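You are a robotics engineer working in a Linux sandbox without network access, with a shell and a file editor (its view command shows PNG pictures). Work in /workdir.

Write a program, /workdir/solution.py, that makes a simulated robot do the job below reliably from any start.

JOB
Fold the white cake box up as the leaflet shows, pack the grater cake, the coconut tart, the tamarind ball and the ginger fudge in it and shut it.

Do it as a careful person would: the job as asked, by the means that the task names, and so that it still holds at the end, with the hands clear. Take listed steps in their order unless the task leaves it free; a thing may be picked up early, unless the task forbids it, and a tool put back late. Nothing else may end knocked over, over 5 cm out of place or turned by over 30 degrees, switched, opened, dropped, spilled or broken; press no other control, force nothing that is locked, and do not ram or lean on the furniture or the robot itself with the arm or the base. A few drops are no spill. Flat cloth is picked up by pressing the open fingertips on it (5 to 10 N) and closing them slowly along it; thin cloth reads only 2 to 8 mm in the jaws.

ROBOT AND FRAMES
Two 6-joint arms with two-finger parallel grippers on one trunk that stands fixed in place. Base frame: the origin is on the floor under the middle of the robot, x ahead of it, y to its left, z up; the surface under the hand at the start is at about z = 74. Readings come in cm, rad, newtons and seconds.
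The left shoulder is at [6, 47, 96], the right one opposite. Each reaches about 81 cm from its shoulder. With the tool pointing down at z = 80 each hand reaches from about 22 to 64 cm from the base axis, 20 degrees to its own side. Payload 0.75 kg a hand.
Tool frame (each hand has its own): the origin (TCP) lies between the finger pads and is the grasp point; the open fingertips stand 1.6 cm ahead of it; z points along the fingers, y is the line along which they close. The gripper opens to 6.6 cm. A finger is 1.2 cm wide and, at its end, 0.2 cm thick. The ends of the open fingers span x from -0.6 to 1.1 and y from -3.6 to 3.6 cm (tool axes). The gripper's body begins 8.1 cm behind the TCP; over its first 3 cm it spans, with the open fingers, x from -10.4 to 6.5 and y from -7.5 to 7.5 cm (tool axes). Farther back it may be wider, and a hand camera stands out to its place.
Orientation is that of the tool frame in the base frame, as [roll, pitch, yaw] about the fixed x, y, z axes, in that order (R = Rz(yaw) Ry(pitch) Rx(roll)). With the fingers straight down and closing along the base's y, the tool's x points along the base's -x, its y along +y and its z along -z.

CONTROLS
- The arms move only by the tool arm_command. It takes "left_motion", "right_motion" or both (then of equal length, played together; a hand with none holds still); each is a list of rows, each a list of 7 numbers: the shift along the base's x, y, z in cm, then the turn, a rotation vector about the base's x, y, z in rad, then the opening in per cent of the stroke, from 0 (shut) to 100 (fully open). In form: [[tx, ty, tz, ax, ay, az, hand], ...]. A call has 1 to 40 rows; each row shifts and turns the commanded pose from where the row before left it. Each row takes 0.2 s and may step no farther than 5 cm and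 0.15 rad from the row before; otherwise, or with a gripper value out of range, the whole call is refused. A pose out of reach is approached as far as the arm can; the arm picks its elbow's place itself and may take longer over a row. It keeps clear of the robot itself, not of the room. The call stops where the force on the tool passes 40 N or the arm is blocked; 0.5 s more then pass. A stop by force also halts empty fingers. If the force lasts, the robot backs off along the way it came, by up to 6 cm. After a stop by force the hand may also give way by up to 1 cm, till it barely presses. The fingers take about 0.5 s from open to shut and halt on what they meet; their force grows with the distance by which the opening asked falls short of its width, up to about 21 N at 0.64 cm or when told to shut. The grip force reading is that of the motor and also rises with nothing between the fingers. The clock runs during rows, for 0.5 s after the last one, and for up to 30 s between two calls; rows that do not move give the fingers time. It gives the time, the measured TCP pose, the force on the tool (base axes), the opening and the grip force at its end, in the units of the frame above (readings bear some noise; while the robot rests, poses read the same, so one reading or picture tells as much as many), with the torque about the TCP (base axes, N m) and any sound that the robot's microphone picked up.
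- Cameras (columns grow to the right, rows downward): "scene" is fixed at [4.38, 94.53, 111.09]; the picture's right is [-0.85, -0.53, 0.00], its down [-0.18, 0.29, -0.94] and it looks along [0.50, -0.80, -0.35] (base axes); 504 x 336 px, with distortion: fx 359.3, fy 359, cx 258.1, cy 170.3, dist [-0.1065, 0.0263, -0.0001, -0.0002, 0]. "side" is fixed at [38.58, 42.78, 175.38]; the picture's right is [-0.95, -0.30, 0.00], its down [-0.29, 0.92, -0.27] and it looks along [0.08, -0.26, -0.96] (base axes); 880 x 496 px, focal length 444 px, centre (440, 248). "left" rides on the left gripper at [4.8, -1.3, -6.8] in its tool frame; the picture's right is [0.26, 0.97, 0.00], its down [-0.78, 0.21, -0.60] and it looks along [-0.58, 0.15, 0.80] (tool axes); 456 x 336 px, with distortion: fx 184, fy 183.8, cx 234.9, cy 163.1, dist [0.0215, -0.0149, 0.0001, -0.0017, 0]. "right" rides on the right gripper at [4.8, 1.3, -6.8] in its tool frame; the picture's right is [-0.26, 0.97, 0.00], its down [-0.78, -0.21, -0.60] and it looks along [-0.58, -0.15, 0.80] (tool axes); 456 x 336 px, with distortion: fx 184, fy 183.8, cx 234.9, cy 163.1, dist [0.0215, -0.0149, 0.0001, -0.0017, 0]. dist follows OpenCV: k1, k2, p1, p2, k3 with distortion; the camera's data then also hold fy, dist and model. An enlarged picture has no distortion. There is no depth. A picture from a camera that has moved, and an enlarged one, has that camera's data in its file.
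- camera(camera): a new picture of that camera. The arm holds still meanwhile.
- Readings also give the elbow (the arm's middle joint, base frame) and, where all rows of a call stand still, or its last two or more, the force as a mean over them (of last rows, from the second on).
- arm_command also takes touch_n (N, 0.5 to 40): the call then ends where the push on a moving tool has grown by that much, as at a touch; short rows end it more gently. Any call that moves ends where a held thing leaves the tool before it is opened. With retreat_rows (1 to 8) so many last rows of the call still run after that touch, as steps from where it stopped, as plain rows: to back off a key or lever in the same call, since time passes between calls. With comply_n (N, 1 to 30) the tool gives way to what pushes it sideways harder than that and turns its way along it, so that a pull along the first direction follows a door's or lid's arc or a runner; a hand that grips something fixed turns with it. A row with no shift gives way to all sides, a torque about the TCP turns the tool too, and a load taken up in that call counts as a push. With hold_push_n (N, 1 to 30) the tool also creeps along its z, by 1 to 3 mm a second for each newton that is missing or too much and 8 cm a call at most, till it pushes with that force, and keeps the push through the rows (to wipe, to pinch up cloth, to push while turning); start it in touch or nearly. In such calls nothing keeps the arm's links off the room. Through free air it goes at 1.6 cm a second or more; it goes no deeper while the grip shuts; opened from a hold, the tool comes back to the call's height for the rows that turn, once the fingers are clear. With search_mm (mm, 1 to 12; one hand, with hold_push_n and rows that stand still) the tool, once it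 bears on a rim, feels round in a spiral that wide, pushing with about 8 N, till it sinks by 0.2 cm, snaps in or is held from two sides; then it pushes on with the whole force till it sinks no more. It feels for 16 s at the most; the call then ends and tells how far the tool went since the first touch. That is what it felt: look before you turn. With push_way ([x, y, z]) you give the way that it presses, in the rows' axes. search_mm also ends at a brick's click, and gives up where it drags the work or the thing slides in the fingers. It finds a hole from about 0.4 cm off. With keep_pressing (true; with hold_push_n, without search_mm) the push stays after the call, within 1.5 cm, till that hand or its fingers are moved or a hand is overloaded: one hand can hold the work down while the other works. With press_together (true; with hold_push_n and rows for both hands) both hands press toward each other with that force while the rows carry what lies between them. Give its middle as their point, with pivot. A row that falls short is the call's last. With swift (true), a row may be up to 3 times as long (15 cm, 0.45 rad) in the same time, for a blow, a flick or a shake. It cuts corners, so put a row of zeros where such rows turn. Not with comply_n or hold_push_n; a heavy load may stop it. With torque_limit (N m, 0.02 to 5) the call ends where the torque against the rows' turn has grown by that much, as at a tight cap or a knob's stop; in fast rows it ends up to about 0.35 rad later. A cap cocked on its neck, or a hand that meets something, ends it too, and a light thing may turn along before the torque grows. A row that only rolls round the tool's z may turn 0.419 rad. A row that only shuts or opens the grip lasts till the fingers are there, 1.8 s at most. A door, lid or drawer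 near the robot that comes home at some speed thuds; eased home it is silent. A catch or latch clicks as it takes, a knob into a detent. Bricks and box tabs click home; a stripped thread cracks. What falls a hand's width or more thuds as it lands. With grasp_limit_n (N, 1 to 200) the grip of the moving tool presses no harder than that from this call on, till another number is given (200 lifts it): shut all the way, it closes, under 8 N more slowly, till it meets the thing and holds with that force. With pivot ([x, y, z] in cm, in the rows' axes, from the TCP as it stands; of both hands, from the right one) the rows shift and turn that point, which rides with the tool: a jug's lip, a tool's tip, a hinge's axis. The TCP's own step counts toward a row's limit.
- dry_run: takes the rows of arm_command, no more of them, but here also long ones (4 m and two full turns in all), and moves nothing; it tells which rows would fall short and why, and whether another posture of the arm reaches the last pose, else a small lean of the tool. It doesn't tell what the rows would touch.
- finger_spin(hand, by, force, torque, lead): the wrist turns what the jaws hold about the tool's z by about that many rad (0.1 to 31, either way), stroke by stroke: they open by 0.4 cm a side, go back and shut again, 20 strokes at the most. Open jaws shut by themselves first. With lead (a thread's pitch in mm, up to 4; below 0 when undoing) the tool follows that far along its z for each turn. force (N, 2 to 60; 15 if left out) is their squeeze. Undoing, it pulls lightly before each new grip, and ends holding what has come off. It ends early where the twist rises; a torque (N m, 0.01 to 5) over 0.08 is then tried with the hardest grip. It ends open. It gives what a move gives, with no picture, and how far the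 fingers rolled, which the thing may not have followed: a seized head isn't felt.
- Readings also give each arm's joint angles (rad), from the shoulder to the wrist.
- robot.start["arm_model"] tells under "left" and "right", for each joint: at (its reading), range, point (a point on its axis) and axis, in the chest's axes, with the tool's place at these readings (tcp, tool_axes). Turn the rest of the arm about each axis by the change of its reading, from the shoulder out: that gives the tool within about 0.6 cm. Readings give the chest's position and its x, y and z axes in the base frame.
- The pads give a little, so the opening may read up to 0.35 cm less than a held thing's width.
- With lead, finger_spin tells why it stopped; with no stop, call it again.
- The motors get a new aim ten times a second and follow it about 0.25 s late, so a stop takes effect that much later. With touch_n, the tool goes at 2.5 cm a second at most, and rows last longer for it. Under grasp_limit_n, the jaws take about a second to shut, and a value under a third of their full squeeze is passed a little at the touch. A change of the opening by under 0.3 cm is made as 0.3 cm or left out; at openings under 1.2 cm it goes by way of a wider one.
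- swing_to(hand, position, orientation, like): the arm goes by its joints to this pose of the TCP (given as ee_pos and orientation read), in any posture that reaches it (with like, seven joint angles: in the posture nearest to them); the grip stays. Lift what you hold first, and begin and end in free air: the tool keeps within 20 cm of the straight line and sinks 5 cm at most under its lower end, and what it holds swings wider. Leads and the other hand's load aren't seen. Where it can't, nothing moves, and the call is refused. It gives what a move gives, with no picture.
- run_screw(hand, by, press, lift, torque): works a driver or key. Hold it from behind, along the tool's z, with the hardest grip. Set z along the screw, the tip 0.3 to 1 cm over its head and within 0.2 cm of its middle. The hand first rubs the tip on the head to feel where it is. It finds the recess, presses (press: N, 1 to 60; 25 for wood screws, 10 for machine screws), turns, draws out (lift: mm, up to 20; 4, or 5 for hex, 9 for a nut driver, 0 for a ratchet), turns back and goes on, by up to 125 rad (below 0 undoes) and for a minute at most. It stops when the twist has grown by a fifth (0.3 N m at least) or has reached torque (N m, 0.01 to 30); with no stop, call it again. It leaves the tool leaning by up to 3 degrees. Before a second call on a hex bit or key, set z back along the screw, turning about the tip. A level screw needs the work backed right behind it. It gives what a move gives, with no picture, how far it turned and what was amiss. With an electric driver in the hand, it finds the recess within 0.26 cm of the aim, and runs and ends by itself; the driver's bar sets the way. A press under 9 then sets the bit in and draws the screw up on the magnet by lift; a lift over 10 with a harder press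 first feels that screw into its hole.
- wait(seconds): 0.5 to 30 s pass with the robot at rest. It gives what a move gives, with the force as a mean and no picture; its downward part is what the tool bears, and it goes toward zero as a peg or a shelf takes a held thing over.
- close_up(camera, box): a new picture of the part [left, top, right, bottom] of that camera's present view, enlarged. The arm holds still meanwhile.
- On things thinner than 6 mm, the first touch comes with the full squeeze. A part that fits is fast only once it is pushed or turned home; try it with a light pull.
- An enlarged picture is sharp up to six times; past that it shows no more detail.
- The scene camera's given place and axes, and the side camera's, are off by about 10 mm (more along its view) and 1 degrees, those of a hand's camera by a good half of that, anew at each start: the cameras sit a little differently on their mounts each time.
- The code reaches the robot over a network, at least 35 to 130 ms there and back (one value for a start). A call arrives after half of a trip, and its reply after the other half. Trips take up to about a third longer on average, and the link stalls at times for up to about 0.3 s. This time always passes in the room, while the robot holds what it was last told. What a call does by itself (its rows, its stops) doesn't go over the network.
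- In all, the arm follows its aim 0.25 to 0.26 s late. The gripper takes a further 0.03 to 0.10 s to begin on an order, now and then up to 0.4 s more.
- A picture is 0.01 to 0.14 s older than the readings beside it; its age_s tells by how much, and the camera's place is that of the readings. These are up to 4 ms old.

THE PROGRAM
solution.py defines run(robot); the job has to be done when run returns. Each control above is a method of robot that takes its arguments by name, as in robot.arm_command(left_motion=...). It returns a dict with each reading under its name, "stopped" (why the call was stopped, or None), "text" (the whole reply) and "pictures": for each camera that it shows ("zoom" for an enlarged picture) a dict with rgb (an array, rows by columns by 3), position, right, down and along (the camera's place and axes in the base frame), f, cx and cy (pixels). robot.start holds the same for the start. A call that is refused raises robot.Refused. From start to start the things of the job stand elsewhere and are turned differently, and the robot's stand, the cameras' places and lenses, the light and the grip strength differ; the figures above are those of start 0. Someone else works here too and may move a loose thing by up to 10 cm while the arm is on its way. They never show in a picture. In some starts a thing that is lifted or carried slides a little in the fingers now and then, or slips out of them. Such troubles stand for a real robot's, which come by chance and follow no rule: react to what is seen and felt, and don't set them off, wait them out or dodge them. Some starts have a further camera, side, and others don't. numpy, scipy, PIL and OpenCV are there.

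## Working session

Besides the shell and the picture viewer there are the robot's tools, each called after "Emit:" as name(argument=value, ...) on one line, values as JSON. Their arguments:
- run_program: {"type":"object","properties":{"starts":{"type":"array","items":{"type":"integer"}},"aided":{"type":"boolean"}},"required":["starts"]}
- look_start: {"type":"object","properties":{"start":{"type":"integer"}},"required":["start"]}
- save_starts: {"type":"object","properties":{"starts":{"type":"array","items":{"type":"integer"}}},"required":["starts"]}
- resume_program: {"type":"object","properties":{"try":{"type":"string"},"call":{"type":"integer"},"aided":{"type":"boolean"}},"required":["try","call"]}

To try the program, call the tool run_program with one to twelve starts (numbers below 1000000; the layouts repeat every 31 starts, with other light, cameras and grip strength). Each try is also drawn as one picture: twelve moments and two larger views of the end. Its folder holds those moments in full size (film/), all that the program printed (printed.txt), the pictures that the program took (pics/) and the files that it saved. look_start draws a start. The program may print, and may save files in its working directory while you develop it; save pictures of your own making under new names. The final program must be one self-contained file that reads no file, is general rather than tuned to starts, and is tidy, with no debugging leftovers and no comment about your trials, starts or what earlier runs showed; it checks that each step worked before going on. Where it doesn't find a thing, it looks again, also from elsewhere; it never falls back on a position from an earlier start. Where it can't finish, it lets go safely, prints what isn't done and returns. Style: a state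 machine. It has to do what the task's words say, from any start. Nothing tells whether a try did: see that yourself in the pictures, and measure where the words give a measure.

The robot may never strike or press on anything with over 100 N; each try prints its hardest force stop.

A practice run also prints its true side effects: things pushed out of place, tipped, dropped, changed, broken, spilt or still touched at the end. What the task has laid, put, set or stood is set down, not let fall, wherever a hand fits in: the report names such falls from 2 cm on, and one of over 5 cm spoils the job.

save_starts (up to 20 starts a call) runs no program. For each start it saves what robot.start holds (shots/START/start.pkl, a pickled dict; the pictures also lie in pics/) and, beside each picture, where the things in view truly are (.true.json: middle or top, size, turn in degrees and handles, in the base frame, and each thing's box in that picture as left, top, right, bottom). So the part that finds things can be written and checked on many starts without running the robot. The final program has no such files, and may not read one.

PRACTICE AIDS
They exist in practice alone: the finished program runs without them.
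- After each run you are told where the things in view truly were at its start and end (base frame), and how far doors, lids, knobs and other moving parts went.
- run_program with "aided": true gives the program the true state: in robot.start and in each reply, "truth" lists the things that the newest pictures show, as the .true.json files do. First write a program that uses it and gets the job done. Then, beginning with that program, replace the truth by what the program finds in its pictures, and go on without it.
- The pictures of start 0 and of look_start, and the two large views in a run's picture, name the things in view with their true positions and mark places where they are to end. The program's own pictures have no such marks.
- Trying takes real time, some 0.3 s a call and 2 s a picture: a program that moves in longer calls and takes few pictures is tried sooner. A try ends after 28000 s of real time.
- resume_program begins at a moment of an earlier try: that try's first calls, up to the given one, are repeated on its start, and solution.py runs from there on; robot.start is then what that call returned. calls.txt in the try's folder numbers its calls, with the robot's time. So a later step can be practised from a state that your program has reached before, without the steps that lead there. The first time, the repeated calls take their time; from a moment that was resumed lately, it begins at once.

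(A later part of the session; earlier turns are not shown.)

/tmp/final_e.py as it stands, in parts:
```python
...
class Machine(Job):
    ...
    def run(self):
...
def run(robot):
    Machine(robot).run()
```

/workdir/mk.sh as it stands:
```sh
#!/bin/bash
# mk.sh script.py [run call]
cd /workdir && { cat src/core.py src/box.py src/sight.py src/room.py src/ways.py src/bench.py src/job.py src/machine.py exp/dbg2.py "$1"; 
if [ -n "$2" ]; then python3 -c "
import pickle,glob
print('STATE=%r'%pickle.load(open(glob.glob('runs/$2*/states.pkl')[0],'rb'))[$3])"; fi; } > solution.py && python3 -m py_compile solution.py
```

```bash
cd /workdir; cat exp/dbg2.py; cat exp/all.py; cat tools/sb.sh; python3 - <<'E'
import cv2,numpy as np
ims=[cv2.imread('runs/232_start4011/pics/%d_right.png'%n) for n in (655,663,671,674,682,691)]
cv2.imwrite('view/a.png',np.vstack([np.hstack(ims[:3]),np.hstack(ims[3:])]))
E
```

```text
import pickle,time,base64,zlib,traceback
np.set_printoptions(precision=2,suppress=True,linewidth=200)
_out=open('out.txt','w')
_tr=open('trace.txt','w')
def trace(*a): _tr.write(' '.join(str(x) for x in a).strip()+'\n'); _tr.flush()
def print(*a):
    trace(*a)
    _out.write(' '.join(str(x) for x in a)+'\n'); _out.flush()
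short=lambda k:k.replace('left ','L').replace('right ','R').replace('front','f').replace('back','b').replace(' ','').replace('lidwing','wing').replace('lidflap','flap').replace('innerwall','inner').replace('walltop','top')
class DJob(Machine):
    def __init__(s,robot):
        if globals().get('NOSIDE') and NOSIDE(robot): robot.start['pictures'].pop('side',None)
        s.T={}; s.n=0; s.shown={}; s.fresh=set(); s.looks=[]; s.saved={}; s.tag=''
        if 'STATE' in globals():
            st=pickle.loads(zlib.decompress(base64.b64decode(STATE))); now=dict(robot.start); robot.start.update(st['start']); robot.start['pictures']={}
            Job.__init__(s,robot); s.now=now; s.restore(st)
        else:
            s.start0={k:robot.start[k] for k in ('arm_model','chest position')}
            s.pics0={k:{**v,'rgb':np.full_like(v['rgb'],128)} for k,v in robot.start['pictures'].items() if k in ('scene','side')}
            Job.__init__(s,robot)
        s.note(robot.start)
    verbose=''
    KEEP=('done','tray','home','sweets','lifted','grasp','n','T','start0','pics0','tries','stands','packed','settled','tops')
    def mark(s):
        t=s.tracker; b=t.box
        st=dict(start=s.start0,own={k:getattr(s,k) for k in s.KEEP if hasattr(s,k)},box=b and (b.origin,b.axes,b.folds),errors=t.errors,P=t.P.astype('f4'),room=dict(vars(s.room)),busy=[h.name for h in s.busy],hands=[(h.opening,h.sense) for h in s.hands])
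        s.saved[s.n]=base64.b64encode(zlib.compress(pickle.dumps(st))).decode(); pickle.dump(s.saved,open('states.pkl','wb'))
    def restore(s,st):
        vars(s).update(st['own']); t=s.tracker; t.box=Box(*st['box']); t.errors=st['errors']; t.P=st['P'].astype(float)+1e-7*np.eye(t.SIZE); vars(s.room).update(st['room']); s.busy={getattr(s,n) for n in st['busy']}
        for h,(o,se) in zip(s.hands,st['hands']): h.opening,h.sense,h.kin.errors=o,se,t.errors[t.ARM[h.name]:][:6]
        s.fixed=[s.view(k,v) for k,v in s.pics0.items()]; s.first=None
    def note(s,r):
        for t in r.get('truth',[]):
            n=t['name'].replace('white cake box','box').replace('box ',''); s.T[n]=t; s.fresh.add(n)
    def call(s,control,**a):
        k=getattr(s,'split',0); keys=[x for x in a if x.endswith('_motion')]
        if k and control=='arm_command' and len(a[keys[0]])>k:
            for i in range(0,len(a[keys[0]]),k):
                r=s.call(control,**{**a,**{x:a[x][i:i+k] for x in keys}})
                if r['stopped']: break
            return r
        r=Job.call(s,control,**a); s.n+=1; s.note(r)
        if control=='arm_command' and s.box:
            for h in s.hands:
                if h.name+'_motion' in a: s.say('%dr'%len(a[h.name+'_motion'])+('P' if 'hold_push_n' in a else '')+(' STOP' if r['stopped'] else ''),h,h.name[0] in s.verbose)
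        if getattr(s,'each',None) and control=='arm_command': s.peek('',*s.each)
        for l in r['text'].split('\n'):
            if 'out of reach' in l: print('  !',s.n,l[:5],l[55:170]); break
            if 'heard' in l or 'click' in l or 'thud' in l: print('  !',s.n,l[:100])
        return r
    def view(s,name,picture):
        v=Job.view(s,name,picture); v.picture=picture; return v
    def look(s,*hands,**o):
        s.fresh=set(); t0=time.process_time(); s.expect(slide=0,turn=0,bend=0); t=s.tracker; before=dict(n=s.n,box=(t.box.origin,t.box.axes,t.box.folds),errors=t.errors.copy(),P=t.P.copy(),lifted=s.lifted)
        update=t.update
        def spy(views,*a):
            before.update(P=t.P.copy(),views=[(v.name,{**v.picture,'rgb':cv2.imencode('.jpg',v.picture['rgb'],[1,97])[1]},v.joints,v.slack) for v in views],T={k:s.T[k] for k in s.fresh}); s.looks.append(before); return update(views,*a)
        t.update=spy
        try: return Job.look(s,*hands,**o)
        finally: t.update=update; s.report('%.1fs'%(time.process_time()-t0))
    def report(s,text=''):
        b=s.box; T=s.T.get('box'); o=[]
        for k in NAMES[1:]:
            e=b.folds[k]; tr=s.T[k].get('now') if k in s.fresh else None; key=e if tr is None else tr
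            if abs(key-s.shown.get(k,0))>4 or (tr is not None and abs(e-tr)>7): o.append('%s=%.0f/%s'%(short(k),e,'?' if tr is None else round(tr))); s.shown[k]=key
        d='' if 'box' not in s.fresh else 'd%s %.0f'%((b.at(0,0,.15)-T['centre']).round(1),wrapped(b.yaw-T['yaw']))
        print('  ',s.n,'%.2f'%s.tracker.share,text,'(%.1f %.1f %.0f)'%(*b.origin[:2],b.yaw),d,*o)
    def glance(s,*a):
        f,v=Job.glance(s,*a); print('      see',s.n,*['%s %s %d'%(k.split()[1],(p-s.T[k]['centre'])[:2].round(1) if k in s.T else p.round(1),wrapped(4*(y-s.T[k]['yaw']))/4 if k in s.T and len(SWEETS[k][0])==8 else 0) for k,(p,y) in f.items()]); return f,v
    def bring(s,name,way):
        w=s.right.width
        try: Job.bring(s,name,way)
        finally: print('      width %.2f'%w)
    def spot_tray(s,*a):
        Job.spot_tray(s,*a); t=s.T.get('cooling tray'); print('      tray',s.room.corner,s.tray[0][:2].round(1),round(s.tray[1]),'true',t and (t['centre'][:2],t['yaw']))
    def approach(s,hand,way,variants,*a):
        poses,v=Job.approach(s,hand,way,variants,*a); m=hand.kin.follow(hand.q,poses)[1]
        print('     ',hand.name[0],np.round(np.array(v,float)).astype(int).tolist(),'m%.2f'%m); return poses,v
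    def say(s,t,h=None,loud=True):
        h=h or s.left; B=yawed(s.box.yaw); o=s.box.level().origin; f=lambda v:'('+' '.join('%.1f'%x for x in v)+')'; tips=[B.T@(h.tip+k*h.R[:,1]*h.width/2-o) for k in ((-1,1) if h.width>.8 else (0,))]
        (print if loud else trace)('     ',s.n,t,h.name[0],'w%.2f'%h.width,*map(f,tips),'F',*(B.T@h.force).round().astype(int),*[x for g in s.busy if g is not h for x in ('|',g.name[0],f(B.T@(g.tip-o)),*(B.T@g.force).round().astype(int))])
    def peek(s,text='',*names):
        s.fresh=set(); b=s.box; v=s.fixed[-1]; s.tracker.aim(v); c=v.project(b.at(0,getattr(s,'peekY',-6),3)); r=getattr(s,'peekR',55); r=s.call('close_up',camera=v.name,box=[int(x) for x in (c[0]-r*1.3,c[1]-r,c[0]+r*1.3,c[1]+r)])
        print('       >',text,*['%s=%s'%(short(k),round(s.T[k].get('now')) if k in s.fresh else '?') for k in names or FRONT+SIDES],np.round(s.T['box']['centre'][:2],1))
    def do(s,state,*a):
        s.mark(); print(s.n,state,*[x for x in a if not isinstance(x,(Box,Hand))],'t%d'%s.now['time_s']); getattr(s,state)(*a)
    def step(s,state,*a):
        s.mark(); print(s.n,state.__name__,*[x for x in a if isinstance(x,str)],'t%d'%s.now['time_s'])
        if getattr(s,'until',None)==state.__name__: raise SystemError('until')
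        return Machine.step(s,state,*a)
    def close(s):
        s.mark(); print('END',s.n); pickle.dump(s.looks,open('looks.pkl','wb'))
def run(robot):
    j=DJob(robot)
    try: script(j)
    except Exception as e: print('EXC',j.n,traceback.format_exc()[-500:])
    j.close()
def script(j):
    j.run()
#!/bin/bash
for d in /workdir/runs/$1_*; do echo "== ${d##*start}"; awk '/^   bias/{b=$0} /^[a-zG][a-z_ ]*: |^EXC|^Gave/{print substr($0,1,100), "|", substr(b,8)}' $d/out.txt; done
```

View /workdir/view/a.png

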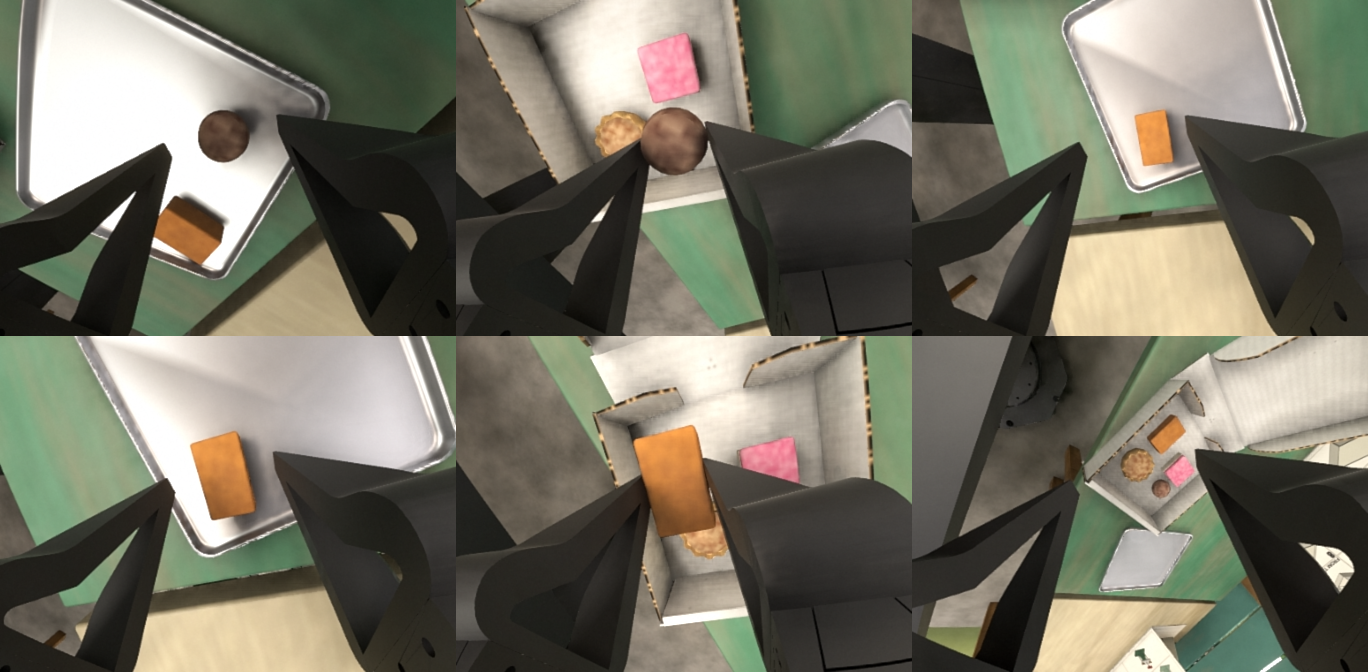

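```bash
cd /workdir; cat > exp/s5.py <<'E'
def script(j):
    j.until='pack'
    j.run()
E
./mk.sh exp/s5.py
```

```text
(no output)
```

Emit:
run_program(starts=[4011,4016,4029])

```text
start 4011: the program ran to its end; ended at 774 s after 515 calls; force stops 0; side effects: sweet tray was pushed out of place; picture: runs/233_start4011/film.png
truly, at the start (base frame, cm): white cake box middle [50.4, 23.8, 74.1], turned -4.0 degrees; grater cake middle [51.1, -2.7, 75.5], turned -165.0 degrees; white cake box inside top [50.4, 24.0, 74.3], turned -4.0 degrees; coconut tart middle [43.3, -4.3, 75.4], turned -169.0 degrees; tamarind ball middle [52.8, -10.9, 75.7], turned -169.0 degrees; ginger fudge middle [45.0, -12.5, 75.4], turned -89.0 degrees; white cake box left back ear middle [40.5, 35.5, 74.1], turned to 0.0 degrees (shut 90.0, open 0.0); white cake box back wall middle [51.1, 34.9, 74.1], turned to -0.0 degrees (shut 90.0, open 0.0); white cake box left side middle [39.8, 24.5, 74.1], turned to 0.0 degrees (shut 90.0, open 0.0); white cake box left lid wing middle [42.2, 46.4, 74.1], turned to 0.0 degrees (shut 90.0, open 0.0); white cake box lid middle [51.7, 45.5, 74.1], turned to 0.0 degrees (shut 90.0, open 0.0); white cake box right back ear middle [61.6, 34.2, 74.1], turned to 0.0 degrees (shut 90.0, open 0.0); white cake box right side middle [61.0, 23.1, 74.1], turned to 0.0 degrees (shut 90.0, open 0.0); white cake box front wall middle [49.7, 12.7, 74.1], turned to -0.0 degrees (shut 90.0, open 0.0); white cake box left front ear middle [39.1, 13.2, 74.1], turned to -0.0 degrees (shut 90.0, open 0.0); white cake box wall top middle [49.5, 9.9, 74.1], turned to -0.0 degrees (shut 90.0, open 0.0)
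truly, at the end (base frame, cm): white cake box middle [37.9, 6.6, 74.1], turned -15.0 degrees; grater cake middle [52.9, -10.2, 75.5], turned -164.0 degrees; white cake box inside top [37.9, 6.8, 74.3], turned -15.0 degrees; coconut tart middle [45.0, -11.8, 75.4], turned -169.0 degrees; tamarind ball middle [54.5, -18.4, 75.7], turned -168.0 degrees; ginger fudge middle [46.7, -20.0, 75.4], turned -88.0 degrees; white cake box left side middle [30.0, 8.7, 76.6], turned to 89.7 degrees (shut 90.0, open 0.0); white cake box left back ear middle [34.8, 16.2, 76.6], turned to 86.0 degrees (shut 90.0, open 0.0); white cake box left lid wing middle [35.3, 25.1, 84.3], turned to 102.7 degrees (shut 90.0, open 0.0); white cake box left front ear middle [30.7, -0.1, 76.6], turned to 89.6 degrees (shut 90.0, open 0.0); white cake box wall top middle [35.8, -1.5, 79.0], turned to 90.6 degrees (shut 90.0, open 0.0); white cake box back wall middle [40.6, 16.9, 75.6], turned to 34.7 degrees (shut 90.0, open 0.0); white cake box inner wall middle [35.9, -1.1, 76.6], turned to 88.6 degrees (shut 90.0, open 0.0); white cake box front wall middle [35.7, -1.8, 76.6], turned to 89.4 degrees (shut 90.0, open 0.0); white cake box right back ear middle [45.3, 13.4, 76.6], turned to 87.2 degrees (shut 90.0, open 0.0); white cake box lid middle [42.6, 24.3, 82.8], turned to 11.4 degrees (shut 90.0, open 0.0)
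truly, parts that move: white cake box left back ear turns from 90 (shut) to 0 (open) degrees: 0 at the start, -26.8 to 156.4 on the way, 86 at the end; white cake box back wall turns from 90 (shut) to 0 (open) degrees: -0 at the start, -2.7 to 90.3 on the way, 34.7 at the end; white cake box left side turns from 90 (shut) to 0 (open) degrees: 0 at the start, 0 to 147.3 on the way, 89.7 at the end; white cake box left lid wing turns from 90 (shut) to 0 (open) degrees: 0 at the start, 0 to 172 on the way, 102.7 at the end; white cake box lid turns from 90 (shut) to 0 (open) degrees: 0 at the start, 0 to 55.1 on the way, 11.4 at the end; white cake box right back ear turns from 90 (shut) to 0 (open) degrees: 0 at the start, -20.7 to 159 on the way, 87.2 at the end; white cake box right side turns from 90 (shut) to 0 (open) degrees: 0 at the start, 0 to 145.2 on the way, 89.2 at the end; white cake box front wall turns from 90 (shut) to 0 (open) degrees: -0 at the start, -3.9 to 90.9 on the way, 89.4 at the end

start 4016: the program ran to its end; ended at 790 s after 523 calls; force stops 0; side effects: sweet tray was pushed out of place; picture: runs/233_start4016/film.png
truly, at the start (base frame, cm): white cake box middle [39.9, 36.6, 74.1], turned -8.0 degrees; grater cake middle [58.3, 1.3, 75.5], turned 156.0 degrees; white cake box inside top [39.9, 36.8, 74.3], turned -8.0 degrees; coconut tart middle [51.2, 5.1, 75.4], turned 152.0 degrees; tamarind ball middle [54.3, -6.1, 75.7], turned 152.0 degrees; ginger fudge middle [47.3, -2.3, 75.4], turned -128.0 degrees; white cake box left front ear middle [27.9, 26.9, 74.1], turned to -0.0 degrees (shut 90.0, open 0.0); white cake box left side middle [29.4, 38.1, 74.1], turned to 0.0 degrees (shut 90.0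, open 0.0); white cake box front wall middle [38.4, 25.6, 74.1], turned to -0.0 degrees (shut 90.0, open 0.0); white cake box wall top middle [38.0, 22.8, 74.1], turned to -0.0 degrees (shut 90.0, open 0.0); white cake box inner wall middle [37.6, 20.1, 74.1], turned to 0.0 degrees (shut 90.0, open 0.0); white cake box left back ear middle [30.9, 49.0, 74.1], turned to 0.0 degrees (shut 90.0, open 0.0); white cake box right front ear middle [48.9, 24.1, 74.1], turned to -0.0 degrees (shut 90.0, open 0.0); white cake box right side middle [50.4, 35.2, 74.1], turned to 0.0 degrees (shut 90.0, open 0.0); white cake box back wall middle [41.4, 47.7, 74.1], turned to -0.0 degrees (shut 90.0, open 0.0); cooling tray middle [52.8, -0.5, 74.6], turned 152.0 degrees
truly, at the end (base frame, cm): white cake box middle [34.7, 8.8, 74.1], turned -14.0 degrees; grater cake middle [56.6, -9.4, 75.5], turned 155.0 degrees; white cake box inside top [34.7, 9.0, 74.3], turned -14.0 degrees; coconut tart middle [49.5, -5.6, 75.4], turned 152.0 degrees; tamarind ball middle [52.6, -16.8, 75.7], turned 152.0 degrees; ginger fudge middle [45.5, -13.0, 75.4], turned -128.0 degrees; white cake box left side middle [26.8, 10.8, 76.6], turned to 89.9 degrees (shut 90.0, open 0.0); white cake box left back ear middle [31.5, 18.4, 76.6], turned to 85.8 degrees (shut 90.0, open 0.0); white cake box left lid wing middle [31.7, 27.2, 84.4], turned to 102.8 degrees (shut 90.0, open 0.0); white cake box back wall middle [37.2, 19.2, 75.6], turned to 35.4 degrees (shut 90.0, open 0.0); white cake box left front ear middle [27.6, 2.0, 76.6], turned to 89.6 degrees (shut 90.0, open 0.0); white cake box lid middle [39.1, 26.6, 82.9], turned to 11.0 degrees (shut 90.0, open 0.0); white cake box wall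 top middle [32.7, 0.7, 79.1], turned to 86.1 degrees (shut 90.0, open 0.0); white cake box right back ear middle [42.0, 15.7, 76.6], turned to 86.7 degrees (shut 90.0, open 0.0); white cake box inner wall middle [32.8, 1.1, 76.7], turned to 93.0 degrees (shut 90.0, open 0.0); white cake box front wall middle [32.6, 0.4, 76.6], turned to 89.4 degrees (shut 90.0, open 0.0)
truly, parts that move: white cake box left front ear turns from 90 (shut) to 0 (open) degrees: -0 at the start, -48.3 to 155.9 on the way, 89.6 at the end; white cake box left side turns from 90 (shut) to 0 (open) degrees: 0 at the start, 0 to 153.6 on the way, 89.9 at the end; white cake box front wall turns from 90 (shut) to 0 (open) degrees: -0 at the start, -4.1 to 90.7 on the way, 89.4 at the end; white cake box wall top turns from 90 (shut) to 0 (open) degrees: -0 at the start, -6.8 to 97.2 on the way, 86.1 at the end; white cake box inner wall turns from 90 (shut) to 0 (open) degrees: 0 at the start, -13.1 to 108.3 on the way, 93 at the end; white cake box left back ear turns from 90 (shut) to 0 (open) degrees: 0 at the start, -48.7 to 156 on the way, 85.8 at the end; white cake box right front ear turns from 90 (shut) to 0 (open) degrees: -0 at the start, -28.6 to 157.3 on the way, 89.6 at the end; white cake box right side turns from 90 (shut) to 0 (open) degrees: 0 at the start, 0 to 148.6 on the way, 89.8 at the end

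start 4029: the program ran to its end; ended at 878 s after 580 calls; force stops 0; side effects: none; picture: runs/233_start4029/film.png
truly, at the start (base frame, cm): white cake box middle [40.9, 25.5, 74.1], turned -13.0 degrees; grater cake middle [49.4, -16.2, 75.5], turned 69.0 degrees; white cake box inside top [40.9, 25.7, 74.3], turned -13.0 degrees; coconut tart middle [52.8, -8.9, 75.4], turned 65.0 degrees; tamarind ball middle [41.8, -12.6, 75.7], turned 65.0 degrees; ginger fudge middle [45.2, -5.3, 75.4], turned 145.0 degrees; cooling tray middle [47.3, -10.7, 74.6], turned 65.0 degrees; white cake box inner wall middle [37.3, 9.3, 74.1], turned to 0.0 degrees (shut 90.0, open 0.0); white cake box wall top middle [37.9, 11.9, 74.1], turned to -0.0 degrees (shut 90.0, open 0.0); white cake box left side middle [30.5, 27.8, 74.1], turned to 0.0 degrees (shut 90.0, open 0.0); white cake box left front ear middle [28.1, 16.8, 74.1], turned to -0.0 degrees (shut 90.0, open 0.0); white cake box front wall middle [38.5, 14.7, 74.1], turned to -0.0 degrees (shut 90.0, open 0.0); white cake box left back ear middle [32.9, 38.6, 74.1], turned to 0.0 degrees (shut 90.0, open 0.0); white cake box back wall middle [43.3, 36.4, 74.1], turned to -0.0 degrees (shut 90.0, open 0.0); white cake box right front ear middle [48.8, 12.2, 74.1], turned to -0.0 degrees (shut 90.0, open 0.0); white cake box right side middle [51.2, 23.2, 74.1], turned to 0.0 degrees (shut 90.0, open 0.0)
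truly, at the end (base frame, cm): white cake box middle [34.8, 7.5, 74.1], turned -16.0 degrees; grater cake middle [52.0, -19.1, 75.5], turned 69.0 degrees; white cake box inside top [34.8, 7.6, 74.3], turned -16.0 degrees; coconut tart middle [55.4, -11.8, 75.4], turned 65.0 degrees; tamarind ball middle [44.4, -15.6, 75.7], turned 65.0 degrees; ginger fudge middle [47.8, -8.3, 75.4], turned 145.0 degrees; white cake box left back ear middle [32.0, 17.1, 76.6], turned to 86.4 degrees (shut 90.0, open 0.0); white cake box left side middle [27.0, 9.8, 76.6], turned to 90.0 degrees (shut 90.0, open 0.0); white cake box left lid wing middle [32.6, 26.1, 84.4], turned to 102.8 degrees (shut 90.0, open 0.0); white cake box back wall middle [37.8, 17.7, 75.6], turned to 37.2 degrees (shut 90.0, open 0.0); white cake box lid middle [39.9, 25.1, 82.9], turned to 7.7 degrees (shut 90.0, open 0.0); white cake box left front ear middle [27.4, 0.9, 76.6], turned to 89.6 degrees (shut 90.0, open 0.0); white cake box right back ear middle [42.3, 14.0, 76.6], turned to 87.7 degrees (shut 90.0, open 0.0); white cake box wall top middle [32.4, -0.5, 79.1], turned to 86.5 degrees (shut 90.0, open 0.0); white cake box inner wall middle [32.6, -0.2, 76.7], turned to 92.6 degrees (shut 90.0, open 0.0); white cake box front wall middle [32.4, -0.9, 76.6], turned to 89.4 degrees (shut 90.0, open 0.0)
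truly, parts that move: white cake box inner wall turns from 90 (shut) to 0 (open) degrees: 0 at the start, -11.6 to 109.8 on the way, 92.6 at the end; white cake box wall top turns from 90 (shut) to 0 (open) degrees: -0 at the start, -6.6 to 97.4 on the way, 86.5 at the end; white cake box left side turns from 90 (shut) to 0 (open) degrees: 0 at the start, 0 to 150.7 on the way, 90 at the end; white cake box left front ear turns from 90 (shut) to 0 (open) degrees: -0 at the start, -37.5 to 159 on the way, 89.6 at the end; white cake box front wall turns from 90 (shut) to 0 (open) degrees: -0 at the start, -3.7 to 91.4 on the way, 89.4 at the end; white cake box left back ear turns from 90 (shut) to 0 (open) degrees: 0 at the start, -38 to 156.9 on the way, 86.4 at the end; white cake box back wall turns from 90 (shut) to 0 (open) degrees: -0 at the start, -2.8 to 90.5 on the way, 37.2 at the end; white cake box right front ear turns from 90 (shut) to 0 (open) degrees: -0 at the start, -27.2 to 159.4 on the way, 89.6 at the end
```

```bash
cd /workdir; for s in 4011 4016; do echo == $s; awk '/raise_wing|raise_flap|raise_back/{p=1} /^[0-9]+ (carry|pack)/{p=0} p' runs/233_start$s/trace.txt | cut -c1-150 | grep -v "^   *[0-9]* [01]\.[0-9][0-9] " | tail -48; done
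```

```text
== 4011
438 2r r w0.00 (0.1 -1.6 7.2) F 1 -3 -7
r [60, 28, 1] m0.28
439 4r r w0.00 (-0.2 -2.2 2.0) F 1 5 3
440 2r r w0.00 (0.1 -2.1 1.3) F -4 -18 3
441 8rP r w0.00 (0.2 -1.5 0.7) F -3 -11 13
442 9r l w6.61 (-14.8 23.3 6.6) (-8.8 22.8 9.4) F 2 -3 4 | r (0.3 -1.5 0.7) -4 -11 14
446 0.90 0.3s (38.3 10.6 -17)
447 2r l w6.61 (-14.6 23.2 5.9) (-8.7 22.7 8.6) F -7 2 3 | r (0.1 -2.0 0.7) -4 -10 13
l [24, 10, 10, 0] m0.35
448 3r l w6.61 (-12.3 24.1 0.5) (-6.3 23.7 3.2) F -6 1 4 | r (0.1 -2.0 0.7) -3 -9 13
449 6rP l w6.55 (-12.3 24.2 0.1) (-6.3 23.7 2.8) F -3 2 0 | r (0.1 -1.9 0.7) -3 -10 15
450 6rP l w6.61 (-11.7 24.2 0.2) (-5.7 23.7 3.0) F -5 1 2 | r (0.1 -1.9 0.6) -3 -10 14
451 12r l w0.67 (-8.4 23.6 4.4) F 0 3 -7 | r (0.3 -1.8 0.7) -2 -11 12
452 10r l w0.61 (-7.8 24.0 2.7) F -6 2 2 | r (0.3 -1.8 0.7) -2 -9 12
453 6rP l w0.22 (-6.2 24.0 2.1) F -5 1 8 | r (0.2 -1.7 0.7) -1 -4 12
454 14r l w6.23 (-9.0 24.0 2.8) (-3.2 24.0 0.4) F -13 1 3 | r (0.3 -1.7 0.7) -1 -8 13
455 5rP l w6.16 (-8.8 24.0 2.7) (-3.2 24.0 0.3) F -14 1 13 | r (0.2 -1.6 0.7) -1 -4 14
456 9rP l w3.33 (-5.4 24.0 2.3) (-2.7 24.0 0.4) F -19 1 13 | r (0.4 -1.6 0.7) -2 -6 14
457 10rP l w2.75 (-4.8 24.0 1.7) (-2.4 24.0 0.3) F 3 -1 16 | r (0.4 -1.6 0.7) 0 1 14
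458 11rP l w2.02 (-4.2 24.0 0.5) (-2.2 24.0 0.2) F 1 -1 17 | r (0.4 -1.6 0.7) 0 -1 15
460 12r l w4.03 (-9.1 23.8 8.7) (-5.1 23.8 8.6) F -2 -1 -7 | r (0.4 -1.6 0.7) 0 -2 14
464 0.92 1.5s (38.8 10.8 -20)  Lwing=104/?
464 raise_flap lid flap t710
465 15r l w6.61 (-0.3 30.0 7.9) (-0.3 36.3 5.9) F 1 0 4 | r (0.1 -1.9 0.7) -1 -1 14
469 0.92 0.3s (38.8 10.8 -20)
470 2r l w6.61 (0.1 30.0 8.3) (0.0 36.3 6.1) F 9 3 -4 | r (0.1 -1.9 0.7) 0 -2 13
l [0, 0, 0, 1] m0.56
471 3r l w6.61 (-0.1 28.2 3.0) (-0.1 34.4 0.9) F 3 2 4 | r (0.1 -1.9 0.7) 0 -1 13
472 6rP l w6.59 (-0.1 28.1 2.1) (-0.2 34.3 0.0) F 1 2 10 | r (0.1 -1.9 0.7) 1 -1 13
473 6rP l w6.61 (0.1 27.8 2.1) (0.0 34.1 -0.0) F 9 6 -2 | r (0.1 -1.9 0.7) -1 -7 15
474 12r l w0.41 (0.1 30.3 3.6) F 0 1 -6 | r (0.1 -1.9 0.7) 1 -4 13
475 10r l w0.41 (0.1 30.1 2.7) F 13 4 -3 | r (0.1 -1.9 0.7) 0 -5 14
476 6rP l w0.20 (-0.0 29.1 1.1) F -11 4 8 | r (0.1 -1.9 0.7) -1 -7 14
477 11r l w3.46 (0.8 28.2 2.7) (0.8 31.4 1.4) F -7 -3 4 | r (0.1 -1.9 0.7) -1 -6 14
478 5r l w3.46 (0.0 32.1 11.0) (0.0 35.3 9.8) F -1 -3 -6 | r (0.1 -1.9 0.7) -1 -5 14
482 0.92 1.7s (38.9 10.7 -20)  flap=64/?
482 raise_back t733
483 6r l w0.00 (0.1 34.6 9.0) F -11 -9 2 | r (0.1 -1.8 0.7) 0 -6 14
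487 0.91 0.3s (38.9 10.7 -20)
488 2r l w0.00 (-0.0 34.7 8.9) F -5 -3 2 | r (0.0 -1.8 0.7) -1 -5 13
l [0, 1] m0.30
489 4r l w0.00 (-0.2 34.0 2.0) F -9 -5 4 | r (0.0 -1.8 0.7) 0 -5 14
490 2r l w0.00 (-0.1 31.9 0.5) F 4 3 3 | r (0.0 -1.8 0.7) 0 -5 14
491 22r l w0.00 (0.4 7.5 7.3) F 11 3 -5 | r (0.1 -1.8 0.7) 1 2 14
495 0.86 1.1s (38.9 10.7 -20)  bwall=90/? lid=28/?
496 19r l w0.00 (-0.1 34.1 11.8) F -11 -7 1 | r (0.1 -1.8 0.7) 1 0 13
497 5r r w0.00 (-0.2 -3.0 7.1) F 1 -2 -7
501 0.89 0.3s (38.6 10.2 -20)  bwall=36/? lid=10/?
== 4016
446 2r r w0.00 (0.2 -1.9 6.9) F 0 -1 -6
r [61, 28, 1] m0.27
447 3r r w0.00 (-0.1 -2.0 2.2) F 0 3 3
448 2r r w0.00 (-0.1 -2.0 1.5) F -2 -18 4
449 8rP r w0.00 (0.1 -1.5 0.7) F -2 -17 13
450 9r l w6.58 (-15.0 23.2 6.5) (-9.1 22.8 9.3) F 1 -2 5 | r (0.1 -1.4 0.7) -3 -16 15
454 0.86 0.3s (37.9 11.2 -18)
455 2r l w6.58 (-14.5 23.2 5.9) (-8.5 22.8 8.6) F -7 2 4 | r (-0.1 -2.0 0.7) -2 -15 13
l [24, 10, 10, 0] m0.36
456 3r l w6.58 (-12.2 23.9 0.4) (-6.2 23.4 3.1) F -6 1 5 | r (-0.0 -1.9 0.7) -2 -11 14
457 6rP l w6.53 (-12.2 23.9 0.2) (-6.3 23.4 2.8) F -2 -2 1 | r (-0.0 -1.9 0.7) -3 -11 15
458 6rP l w6.60 (-12.1 23.9 0.2) (-6.1 23.4 2.8) F -16 -4 12 | r (-0.0 -1.8 0.7) -2 -8 14
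459 12r l w0.60 (-8.1 23.8 4.5) F 1 1 -8 | r (0.1 -1.7 0.7) -1 -10 12
460 10r l w0.20 (-7.7 24.1 2.8) F -7 2 2 | r (-0.0 -1.7 0.7) 0 -4 14
461 6rP l w0.19 (-6.3 24.1 2.3) F -6 2 7 | r (-0.0 -1.6 0.6) 0 -3 14
462 14r l w6.20 (-8.9 23.8 2.9) (-3.2 23.9 0.5) F -12 1 4 | r (-0.0 -1.5 0.7) -2 -7 14
463 5rP l w6.10 (-8.8 23.8 2.7) (-3.2 23.9 0.4) F -14 1 13 | r (-0.0 -1.5 0.7) -1 -6 13
464 9rP l w3.33 (-5.5 23.9 2.3) (-2.8 23.9 0.4) F -19 2 15 | r (0.1 -1.6 0.7) 0 -3 14
465 10rP l w2.84 (-4.9 23.9 1.8) (-2.4 23.9 0.4) F 1 -3 17 | r (0.1 -1.6 0.7) 0 -6 14
466 11rP l w2.24 (-4.3 23.9 0.6) (-2.1 23.9 0.3) F 0 -3 16 | r (0.1 -1.5 0.7) -1 -9 15
468 12r l w3.97 (-8.9 24.1 8.7) (-5.0 24.0 8.6) F 0 0 -6 | r (0.1 -1.5 0.7) 1 -5 14
472 0.87 1.5s (38.3 11.4 -19)  Lwing=104/?
472 raise_flap lid flap t724
473 16r l w6.58 (-0.2 29.9 8.2) (-0.3 36.1 6.1) F 3 0 4 | r (-0.1 -1.9 0.7) 0 -4 14
477 0.88 0.3s (38.3 11.4 -19)
478 2r l w6.58 (0.0 30.1 8.3) (0.0 36.3 6.0) F 4 1 -4 | r (-0.1 -1.9 0.7) 1 -4 13
l [0, 0, 0, 1] m0.56
479 3r l w6.58 (-0.1 28.2 3.0) (-0.1 34.4 0.8) F 3 1 4 | r (-0.1 -1.9 0.7) -1 -3 14
480 6rP l w6.54 (-0.2 28.2 2.3) (-0.2 34.4 0.1) F -2 1 12 | r (-0.1 -1.9 0.7) 1 -1 12
481 6rP l w6.58 (0.3 27.4 2.3) (0.2 33.6 0.1) F 7 3 -2 | r (-0.1 -1.9 0.7) 0 0 16
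482 12r l w0.52 (-0.0 30.5 3.3) F -1 -1 -6 | r (-0.1 -1.9 0.7) 1 0 13
483 10r l w0.49 (-0.1 30.2 2.4) F 12 4 -4 | r (-0.1 -1.9 0.7) 1 -1 14
484 6rP l w0.18 (-0.0 29.0 1.4) F -12 2 11 | r (-0.1 -1.8 0.7) -1 -2 12
485 11r l w3.48 (1.0 28.5 2.7) (0.9 31.8 1.5) F -8 -4 3 | r (-0.0 -1.8 0.7) -1 -6 14
486 5r l w3.48 (-0.0 31.9 11.1) (-0.0 35.2 9.9) F -1 -1 -6 | r (-0.0 -1.8 0.7) 1 -6 14
490 0.88 1.7s (38.5 11.4 -20)  flap=63/?
490 raise_back t749
491 6r l w0.00 (-0.1 34.7 9.0) F -9 -7 2 | r (-0.1 -1.9 0.7) 0 -4 15
495 0.88 0.3s (38.5 11.4 -20)
496 2r l w0.00 (0.0 34.6 8.8) F -11 -6 2 | r (-0.1 -1.9 0.7) 0 -4 14
l [8, 1] m0.30
497 4r l w0.00 (0.1 34.1 2.1) F -9 -6 5 | r (-0.1 -1.9 0.7) 0 -3 14
498 2r l w0.00 (-0.1 31.9 0.4) F 2 2 4 | r (-0.1 -1.9 0.7) 0 -4 15
499 22r l w0.00 (0.1 7.6 7.2) F 11 3 -6 | r (-0.1 -1.9 0.7) 0 -6 14
503 0.87 1.2s (38.4 11.4 -21)  bwall=91/? lid=28/?
504 19r l w0.00 (0.1 34.1 12.1) F -10 -7 1 | r (-0.1 -1.9 0.7) 1 -4 14
505 5r r w0.00 (-0.5 -3.1 7.1) F 0 -2 -5
509 0.87 0.3s (38.1 10.9 -21)  bwall=35/? lid=12/?
```

```bash
cd /workdir; grep -h -B3 -A1 "STOP" runs/2[0-3]*/trace.txt | grep -B3 -A1 "P STOP" | cut -c1-170 | head -70; echo; grep -h "STOP" runs/2[0-3]*/trace.txt | cut -c1-150 | head -50
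```

```text
233 14r l w6.53 (3.3 -1.4 0.2) (9.1 -1.4 3.1) F 9 -7 0
234 5rP l w6.58 (3.5 -1.6 0.2) (9.3 -1.6 3.3) F -1 4 11
235 9rP l w2.82 (3.7 -1.8 0.2) (5.6 -1.8 2.4) F 6 0 22
236 10rP STOP l w2.52 (3.8 -2.0 0.4) (5.5 -1.9 2.3) F 1 0 2
237 11rP l w1.69 (4.2 -2.1 0.9) (5.6 -2.0 1.7) F 0 7 12
--
278 14r l w6.60 (-9.3 -0.5 3.8) (-3.5 -0.5 0.7) F -10 6 3
279 5rP l w6.54 (-9.3 -0.5 3.4) (-3.6 -0.5 0.2) F -9 6 13
280 9rP l w2.89 (-5.2 -0.9 2.5) (-3.3 -0.9 0.3) F -18 7 14
281 10rP STOP l w2.50 (-4.9 -0.9 2.3) (-3.2 -0.9 0.5) F -6 4 2
282 11rP l w1.72 (-4.5 -1.0 1.9) (-3.0 -1.0 1.1) F 5 -4 14
--
162 14r l w6.59 (-9.0 -1.9 3.9) (-3.2 -1.9 0.8) F -10 8 5
163 5rP l w6.50 (-8.9 -2.0 3.6) (-3.2 -2.0 0.5) F -9 8 13
164 9rP l w3.02 (-5.4 -2.1 2.7) (-3.5 -2.1 0.4) F -15 8 13
165 10rP STOP l w2.54 (-5.0 -2.2 2.3) (-3.2 -2.2 0.5) F -7 6 1
166 11rP l w1.64 (-4.7 -2.2 1.9) (-3.3 -2.2 1.1) F 1 -1 15
--
154 14r l w6.60 (-9.1 -2.2 3.9) (-3.3 -2.1 0.7) F -13 8 5
155 5rP l w6.54 (-9.1 -2.2 3.6) (-3.4 -2.1 0.4) F -12 10 13
156 9rP l w2.93 (-5.4 -2.4 2.7) (-3.5 -2.4 0.5) F -17 7 13
157 10rP STOP l w2.56 (-4.9 -2.4 2.7) (-3.1 -2.5 0.8) F -14 8 5
158 11rP l w1.63 (-4.7 -2.5 2.0) (-3.2 -2.5 1.3) F 3 -4 14
--
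161 14r l w6.59 (-9.0 -1.9 3.8) (-3.2 -1.8 0.7) F -10 8 5
162 5rP l w6.51 (-9.0 -1.9 3.5) (-3.3 -1.9 0.4) F -12 9 14
163 9rP l w2.86 (-5.3 -2.2 2.6) (-3.4 -2.2 0.4) F -18 11 14
164 10rP STOP l w2.48 (-4.8 -2.2 2.4) (-3.1 -2.2 0.6) F -7 5 4
165 11rP l w1.68 (-4.5 -2.3 2.0) (-3.0 -2.3 1.3) F -3 4 14
--
156 14r l w6.58 (-9.2 -2.1 3.8) (-3.4 -2.1 0.7) F -12 8 4
157 5rP l w6.48 (-9.1 -2.1 3.4) (-3.4 -2.1 0.3) F -8 6 13
158 9rP l w2.84 (-5.5 -2.2 2.6) (-3.6 -2.2 0.4) F -22 11 14
159 10rP STOP l w2.76 (-5.0 -2.2 2.8) (-3.2 -2.2 0.7) F -14 9 4
160 2rP l w2.56 (-4.8 -2.3 2.6) (-3.1 -2.3 0.7) F 0 3 7
--
819 2r l w6.60 (-0.0 27.4 2.6) (-0.0 33.7 0.5) F -1 0 -6
820 12r l w0.45 (0.2 30.4 4.3) F 1 1 -6
821 10r l w0.42 (-0.2 30.3 2.6) F 11 4 -3
822 6rP STOP l w0.21 (-0.1 29.6 1.6) F 6 -1 4
823 9r l w3.48 (0.9 29.0 3.4) (0.8 32.2 2.1) F -10 -5 3
--
165 14r l w6.56 (-9.4 -0.2 4.0) (-3.6 -0.2 0.8) F -12 8 5
166 5rP l w6.48 (-9.3 -0.2 3.8) (-3.6 -0.2 0.6) F -11 9 14
167 9rP l w2.86 (-5.5 -0.4 2.9) (-3.6 -0.4 0.7) F -19 9 14
168 10rP STOP l w2.48 (-4.7 -0.4 2.6) (-3.0 -0.4 0.8) F -4 1 2
169 11rP l w1.67 (-4.7 -0.4 2.2) (-3.2 -0.4 1.4) F 6 -5 14
--
218 14r l w6.53 (-8.9 0.1 3.5) (-3.1 0.2 0.4) F -12 8 3
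219 5rP l w6.46 (-8.9 0.1 2.9) (-3.2 0.1 -0.2) F -8 8 12
220 9rP l w2.91 (-5.4 -0.2 2.1) (-3.5 -0.2 -0.1) F -17 11 14
221 10rP STOP l w2.53 (-4.7 -0.3 1.9) (-3.0 -0.4 0.0) F -7 4 4
222 11rP l w1.70 (-4.5 -0.3 1.5) (-3.0 -0.3 0.8) F 5 -3 15
--
192 14r l w6.57 (-9.2 0.3 3.9) (-3.4 0.4 0.8) F -12 8 5
193 5rP l w6.48 (-9.2 0.2 3.4) (-3.5 0.4 0.3) F -12 9 13
194 9rP l w2.92 (-5.3 -0.2 2.6) (-3.4 -0.2 0.4) F -20 11 17
195 10rP STOP l w2.56 (-4.6 -0.3 2.4) (-2.8 -0.4 0.6) F -1 1 1
196 11rP l w1.66 (-4.5 -0.4 1.9) (-3.0 -0.4 1.1) F 7 -3 15
--
174 14r l w6.60 (-9.2 0.3 3.8) (-3.4 0.4 0.7) F -12 9 3
175 5rP l w6.57 (-9.1 0.3 3.3) (-3.4 0.4 0.2) F -9 7 12
176 9rP l w2.97 (-5.3 -0.2 2.5) (-3.3 -0.2 0.3) F -19 11 13
177 10rP STOP l w2.48 (-4.6 -0.3 2.1) (-2.9 -0.3 0.3) F 7 -5 4
178 11rP l w1.58 (-4.5 -0.3 1.7) (-3.1 -0.3 1.0) F 7 -6 15
--
178 14r l w6.58 (-9.1 -0.1 3.6) (-3.3 -0.1 0.6) F -12 9 5
179 5rP l w6.55 (-9.0 -0.1 3.6) (-3.3 -0.1 0.5) F -8 7 12
180 9rP l w2.84 (-5.3 -0.3 2.8) (-3.5 -0.3 0.6) F -18 11 13
181 10rP STOP l w2.58 (-4.9 -0.2 2.4) (-3.2 -0.3 0.5) F 0 2 2

336 11r STOP l w1.61 (0.3 -9.2 0.4) (0.2 -7.6 0.3) F 1 -1 1
324 10r STOP l w2.53 (-0.1 -9.0 3.5) (-0.1 -6.5 3.6) F -1 -2 2
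322 10r STOP l w2.60 (-0.0 -9.0 3.4) (-0.0 -6.4 3.6) F -4 4 1
318 10r STOP l w2.61 (-0.0 -8.8 3.3) (-0.0 -6.2 3.5) F 2 -1 3
441 22r STOP l w0.00 (0.0 26.8 6.1) F -9 -5 3
236 10rP STOP l w2.52 (3.8 -2.0 0.4) (5.5 -1.9 2.3) F 1 0 2
281 10rP STOP l w2.50 (-4.9 -0.9 2.3) (-3.2 -0.9 0.5) F -6 4 2
370 10r STOP l w2.55 (0.0 -8.8 3.2) (0.0 -6.3 3.4) F 5 -3 2
412 34r STOP l w6.60 (14.5 21.3 14.1) (8.4 20.7 16.5) F -19 0 -5
434 2r STOP l w6.60 (15.2 21.8 12.3) (9.1 20.8 14.5) F 0 0 4
456 2r STOP l w6.60 (15.2 20.0 10.1) (9.1 19.0 12.4) F 13 0 2
457 6r STOP l w6.60 (15.5 19.9 13.9) (9.3 18.9 16.0) F -11 1 -5
479 2r STOP l w6.60 (15.6 20.0 10.9) (9.5 19.0 13.1) F 4 0 2
480 6r STOP l w6.60 (15.6 20.1 13.7) (9.4 19.0 15.8) F -9 1 -5
296 10r STOP l w2.70 (0.0 -8.8 3.2) (0.0 -6.1 3.4) F -3 3 0
385 10r STOP l w2.54 (0.0 -8.8 3.4) (-0.0 -6.3 3.6) F 4 -3 4
165 10rP STOP l w2.54 (-5.0 -2.2 2.3) (-3.2 -2.2 0.5) F -7 6 1
321 10r STOP l w2.52 (0.0 -8.6 3.3) (0.0 -6.1 3.5) F -4 2 0
157 10rP STOP l w2.56 (-4.9 -2.4 2.7) (-3.1 -2.5 0.8) F -14 8 5
164 10rP STOP l w2.48 (-4.8 -2.2 2.4) (-3.1 -2.2 0.6) F -7 5 4
316 10r STOP l w2.54 (-0.0 -8.9 3.4) (-0.0 -6.4 3.5) F 3 -2 3
337 10r STOP l w2.55 (0.1 -8.8 3.5) (0.1 -6.3 3.7) F 1 -1 2
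159 10rP STOP l w2.76 (-5.0 -2.2 2.8) (-3.2 -2.2 0.7) F -14 9 4
312 10r STOP l w2.58 (0.0 -8.9 3.3) (0.0 -6.3 3.5) F 3 -2 3
310 24r STOP l w0.20 (6.5 -11.6 4.7) F -4 3 -1
376 10r STOP l w2.59 (0.2 -8.9 3.4) (0.1 -6.3 3.5) F 1 -1 3
359 10r STOP l w2.55 (0.1 -8.5 3.2) (0.0 -6.0 3.3) F 4 -2 2
479 12r STOP l w1.63 (-0.0 30.7 2.9) (-0.0 32.2 2.4) F 3 -1 1
651 4r STOP l w6.43 (0.4 8.0 5.4) (0.3 2.9 9.3) F -2 -1 8
448 12r STOP l w4.40 (-0.1 29.3 3.1) (-0.0 33.4 1.4) F 1 0 2
465 2r STOP l w6.57 (-12.4 24.0 0.6) (-6.4 23.5 3.3) F -2 -3 9
675 10r STOP l w2.64 (-0.1 -8.6 3.2) (-0.1 -5.9 3.4) F 3 -1 3
771 2r STOP l w6.60 (-12.3 24.3 0.6) (-6.3 23.7 3.3) F -3 -3 11
822 6rP STOP l w0.21 (-0.1 29.6 1.6) F 6 -1 4
932 25r STOP r w1.62 (26.3 -22.3 10.0) (27.1 -20.9 10.1) F -10 -14 0
168 10rP STOP l w2.48 (-4.7 -0.4 2.6) (-3.0 -0.4 0.8) F -4 1 2
97 2r STOP l w6.46 (-0.0 28.6 2.5) (-0.1 34.7 0.3) F -2 -1 7
221 10rP STOP l w2.53 (-4.7 -0.3 1.9) (-3.0 -0.4 0.0) F -7 4 4
398 10r STOP l w2.66 (0.0 -8.8 3.2) (-0.0 -6.1 3.4) F 1 -2 2
355 10r STOP l w2.58 (-0.1 -8.8 3.5) (-0.1 -6.3 3.6) F 2 -2 4
342 10r STOP l w2.53 (0.1 -8.9 3.6) (0.0 -6.4 3.7) F -4 3 1
195 10rP STOP l w2.56 (-4.6 -0.3 2.4) (-2.8 -0.4 0.6) F -1 1 1
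177 10rP STOP l w2.48 (-4.6 -0.3 2.1) (-2.9 -0.3 0.3) F 7 -5 4
349 10r STOP l w2.64 (0.1 -9.0 3.4) (0.1 -6.3 3.5) F 2 -2 3
181 10rP STOP l w2.58 (-4.9 -0.2 2.4) (-3.2 -0.3 0.5) F 0 2 2
482 12r STOP l w0.41 (-0.2 30.8 3.2) F -1 -1 1
194 10rP STOP l w2.57 (-4.7 -0.3 2.6) (-3.0 -0.3 0.7) F 6 -4 4 | r (-3.8 -16.0 1.7) 1 0 1
372 10r STOP l w2.60 (-0.0 -8.8 3.3) (-0.0 -6.2 3.5) F -4 3 1
391 10r STOP l w2.62 (-0.1 -8.6 3.1) (-0.1 -6.0 3.3) F -5 4 0
443 12r STOP l w1.60 (9.6 23.0 5.8) (8.2 22.7 6.4) F 3 0 0 | r (-0.4 -1.8 0.6) -2 -5 15
```

```bash
cd /workdir; python3 tools/cp.py 232_start4011 455 545; echo; grep -n "def turn_up" -A32 src/job.py; grep -n "def flap_way\|def panel_way\|def turn_way" -A22 src/ways.py | head -60
```

```text
455 501_left; 456 502_right; 457 698.7; 458 700.1; 459 701.0; 460 703.2; 461 705.6; 462 508_zoom; 463 509_zoom; 464 510_left; 465 511_right; 466 707.0; 467 708.4; 468 710.2; 469 711.9; 470 714.9; 471 717.4; 472 719.3; 473 722.7; 474 724.2; 475 726.6; 476 729.1; 477 731.9; 478 740.4; 479 743.4; 480 527_zoom; 481 528_zoom; 482 529_left; 483 530_right; 484 748.6; 485 532_zoom; 486 533_zoom; 487 534_left; 488 535_right; 489 750.0; 490 751.4; 491 753.1; 492 754.9; 493 756.8; 494 759.0; 495 761.8; 496 764.3; 497 767.3; 498 546_zoom; 499 547_zoom; 500 548_left; 501 770.7; 502 773.7; 503 551_zoom; 504 552_zoom; 505 553_left; 506 554_right; 507 775.1; 508 776.3; 509 778.5; 510 780.6; 511 559_zoom; 512 560_zoom; 513 561_left; 514 562_right; 515 782.0; 516 783.2; 517 784.1; 518 787.1; 519 789.7; 520 791.4; 521 794.2; 522 795.7; 523 572_zoom; 524 573_zoom; 525 574_left; 526 575_right; 527 799.3; 528 577_zoom; 529 578_zoom; 530 579_left; 531 580_right; 532 800.8; 533 802.1; 534 803.2; 535 808.1; 536 585_zoom; 537 586_zoom; 538 587_left; 539 588_right; 540 813.7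; 541 815.2; 542 591_zoom; 543 592_zoom; 544 593_left; 545 594_right; 
138:    def turn_up(self, name, alongs, top):
139-        """Catch a panel's raised edge between the left fingers, roll it up and press it over so far that it springs back upright."""
140-        left, right = self.left, self.right
141-
142-        def flat(box):
143-            return box.level().folded({'lid': 0, 'back wall': 0})
144-
145-        def way(box, *variant):
146-            return catch_way(box, flat(box), name, top, *variant)
147-        variants = {(along, sway, end, flip): .02 * k + abs(sway) * .002 + abs(sway - end) * .003 + abs(end) * .001
148-                    for k, along in enumerate(alongs) for sway, flip in swayed() if sway > -30 for end in {sway, 0}}
149-        poses, _ = self.approach(left, way, variants)
150-        left.move(poses[1:2])
151-        if lowest_tip(*poses[2][:3]) < TABLE + .6:
152-            self.skim(left, (poses[2][0] - left.p) * [1, 1, 0], 6)
153-        else:
154-            left.reach(poses[2])
155-        left.move(poses[3:4])
156-        if left.width < .1:
157-            raise Setback('the %s was missed' % name)
158-        down = flat(self.box)
159-        self.move({left: [(*poses[4][:3], 10)], **({right: [self.front_at(down, 10)]} if self.lifted else {})})
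160-        self.lifted = False
161-        left.push(poses[5:8], 4)
162-        left.move(poses[8:10])
163-        if poses[11:]:
164-            left.press(8, 5)
165-            left.push(poses[10:12], 8)
166-            left.push(poses[11:13], 9)
167-            left.push(poses[13:14] + [stay(6)], 11, keep_pressing=True)
168-            self.call('wait', seconds=8)
169-        left.move(poses[14:] or poses[10:])
170-        ears = {ear: (-16, 11) for ear in PANELS if PANELS[ear][0] == name}
```

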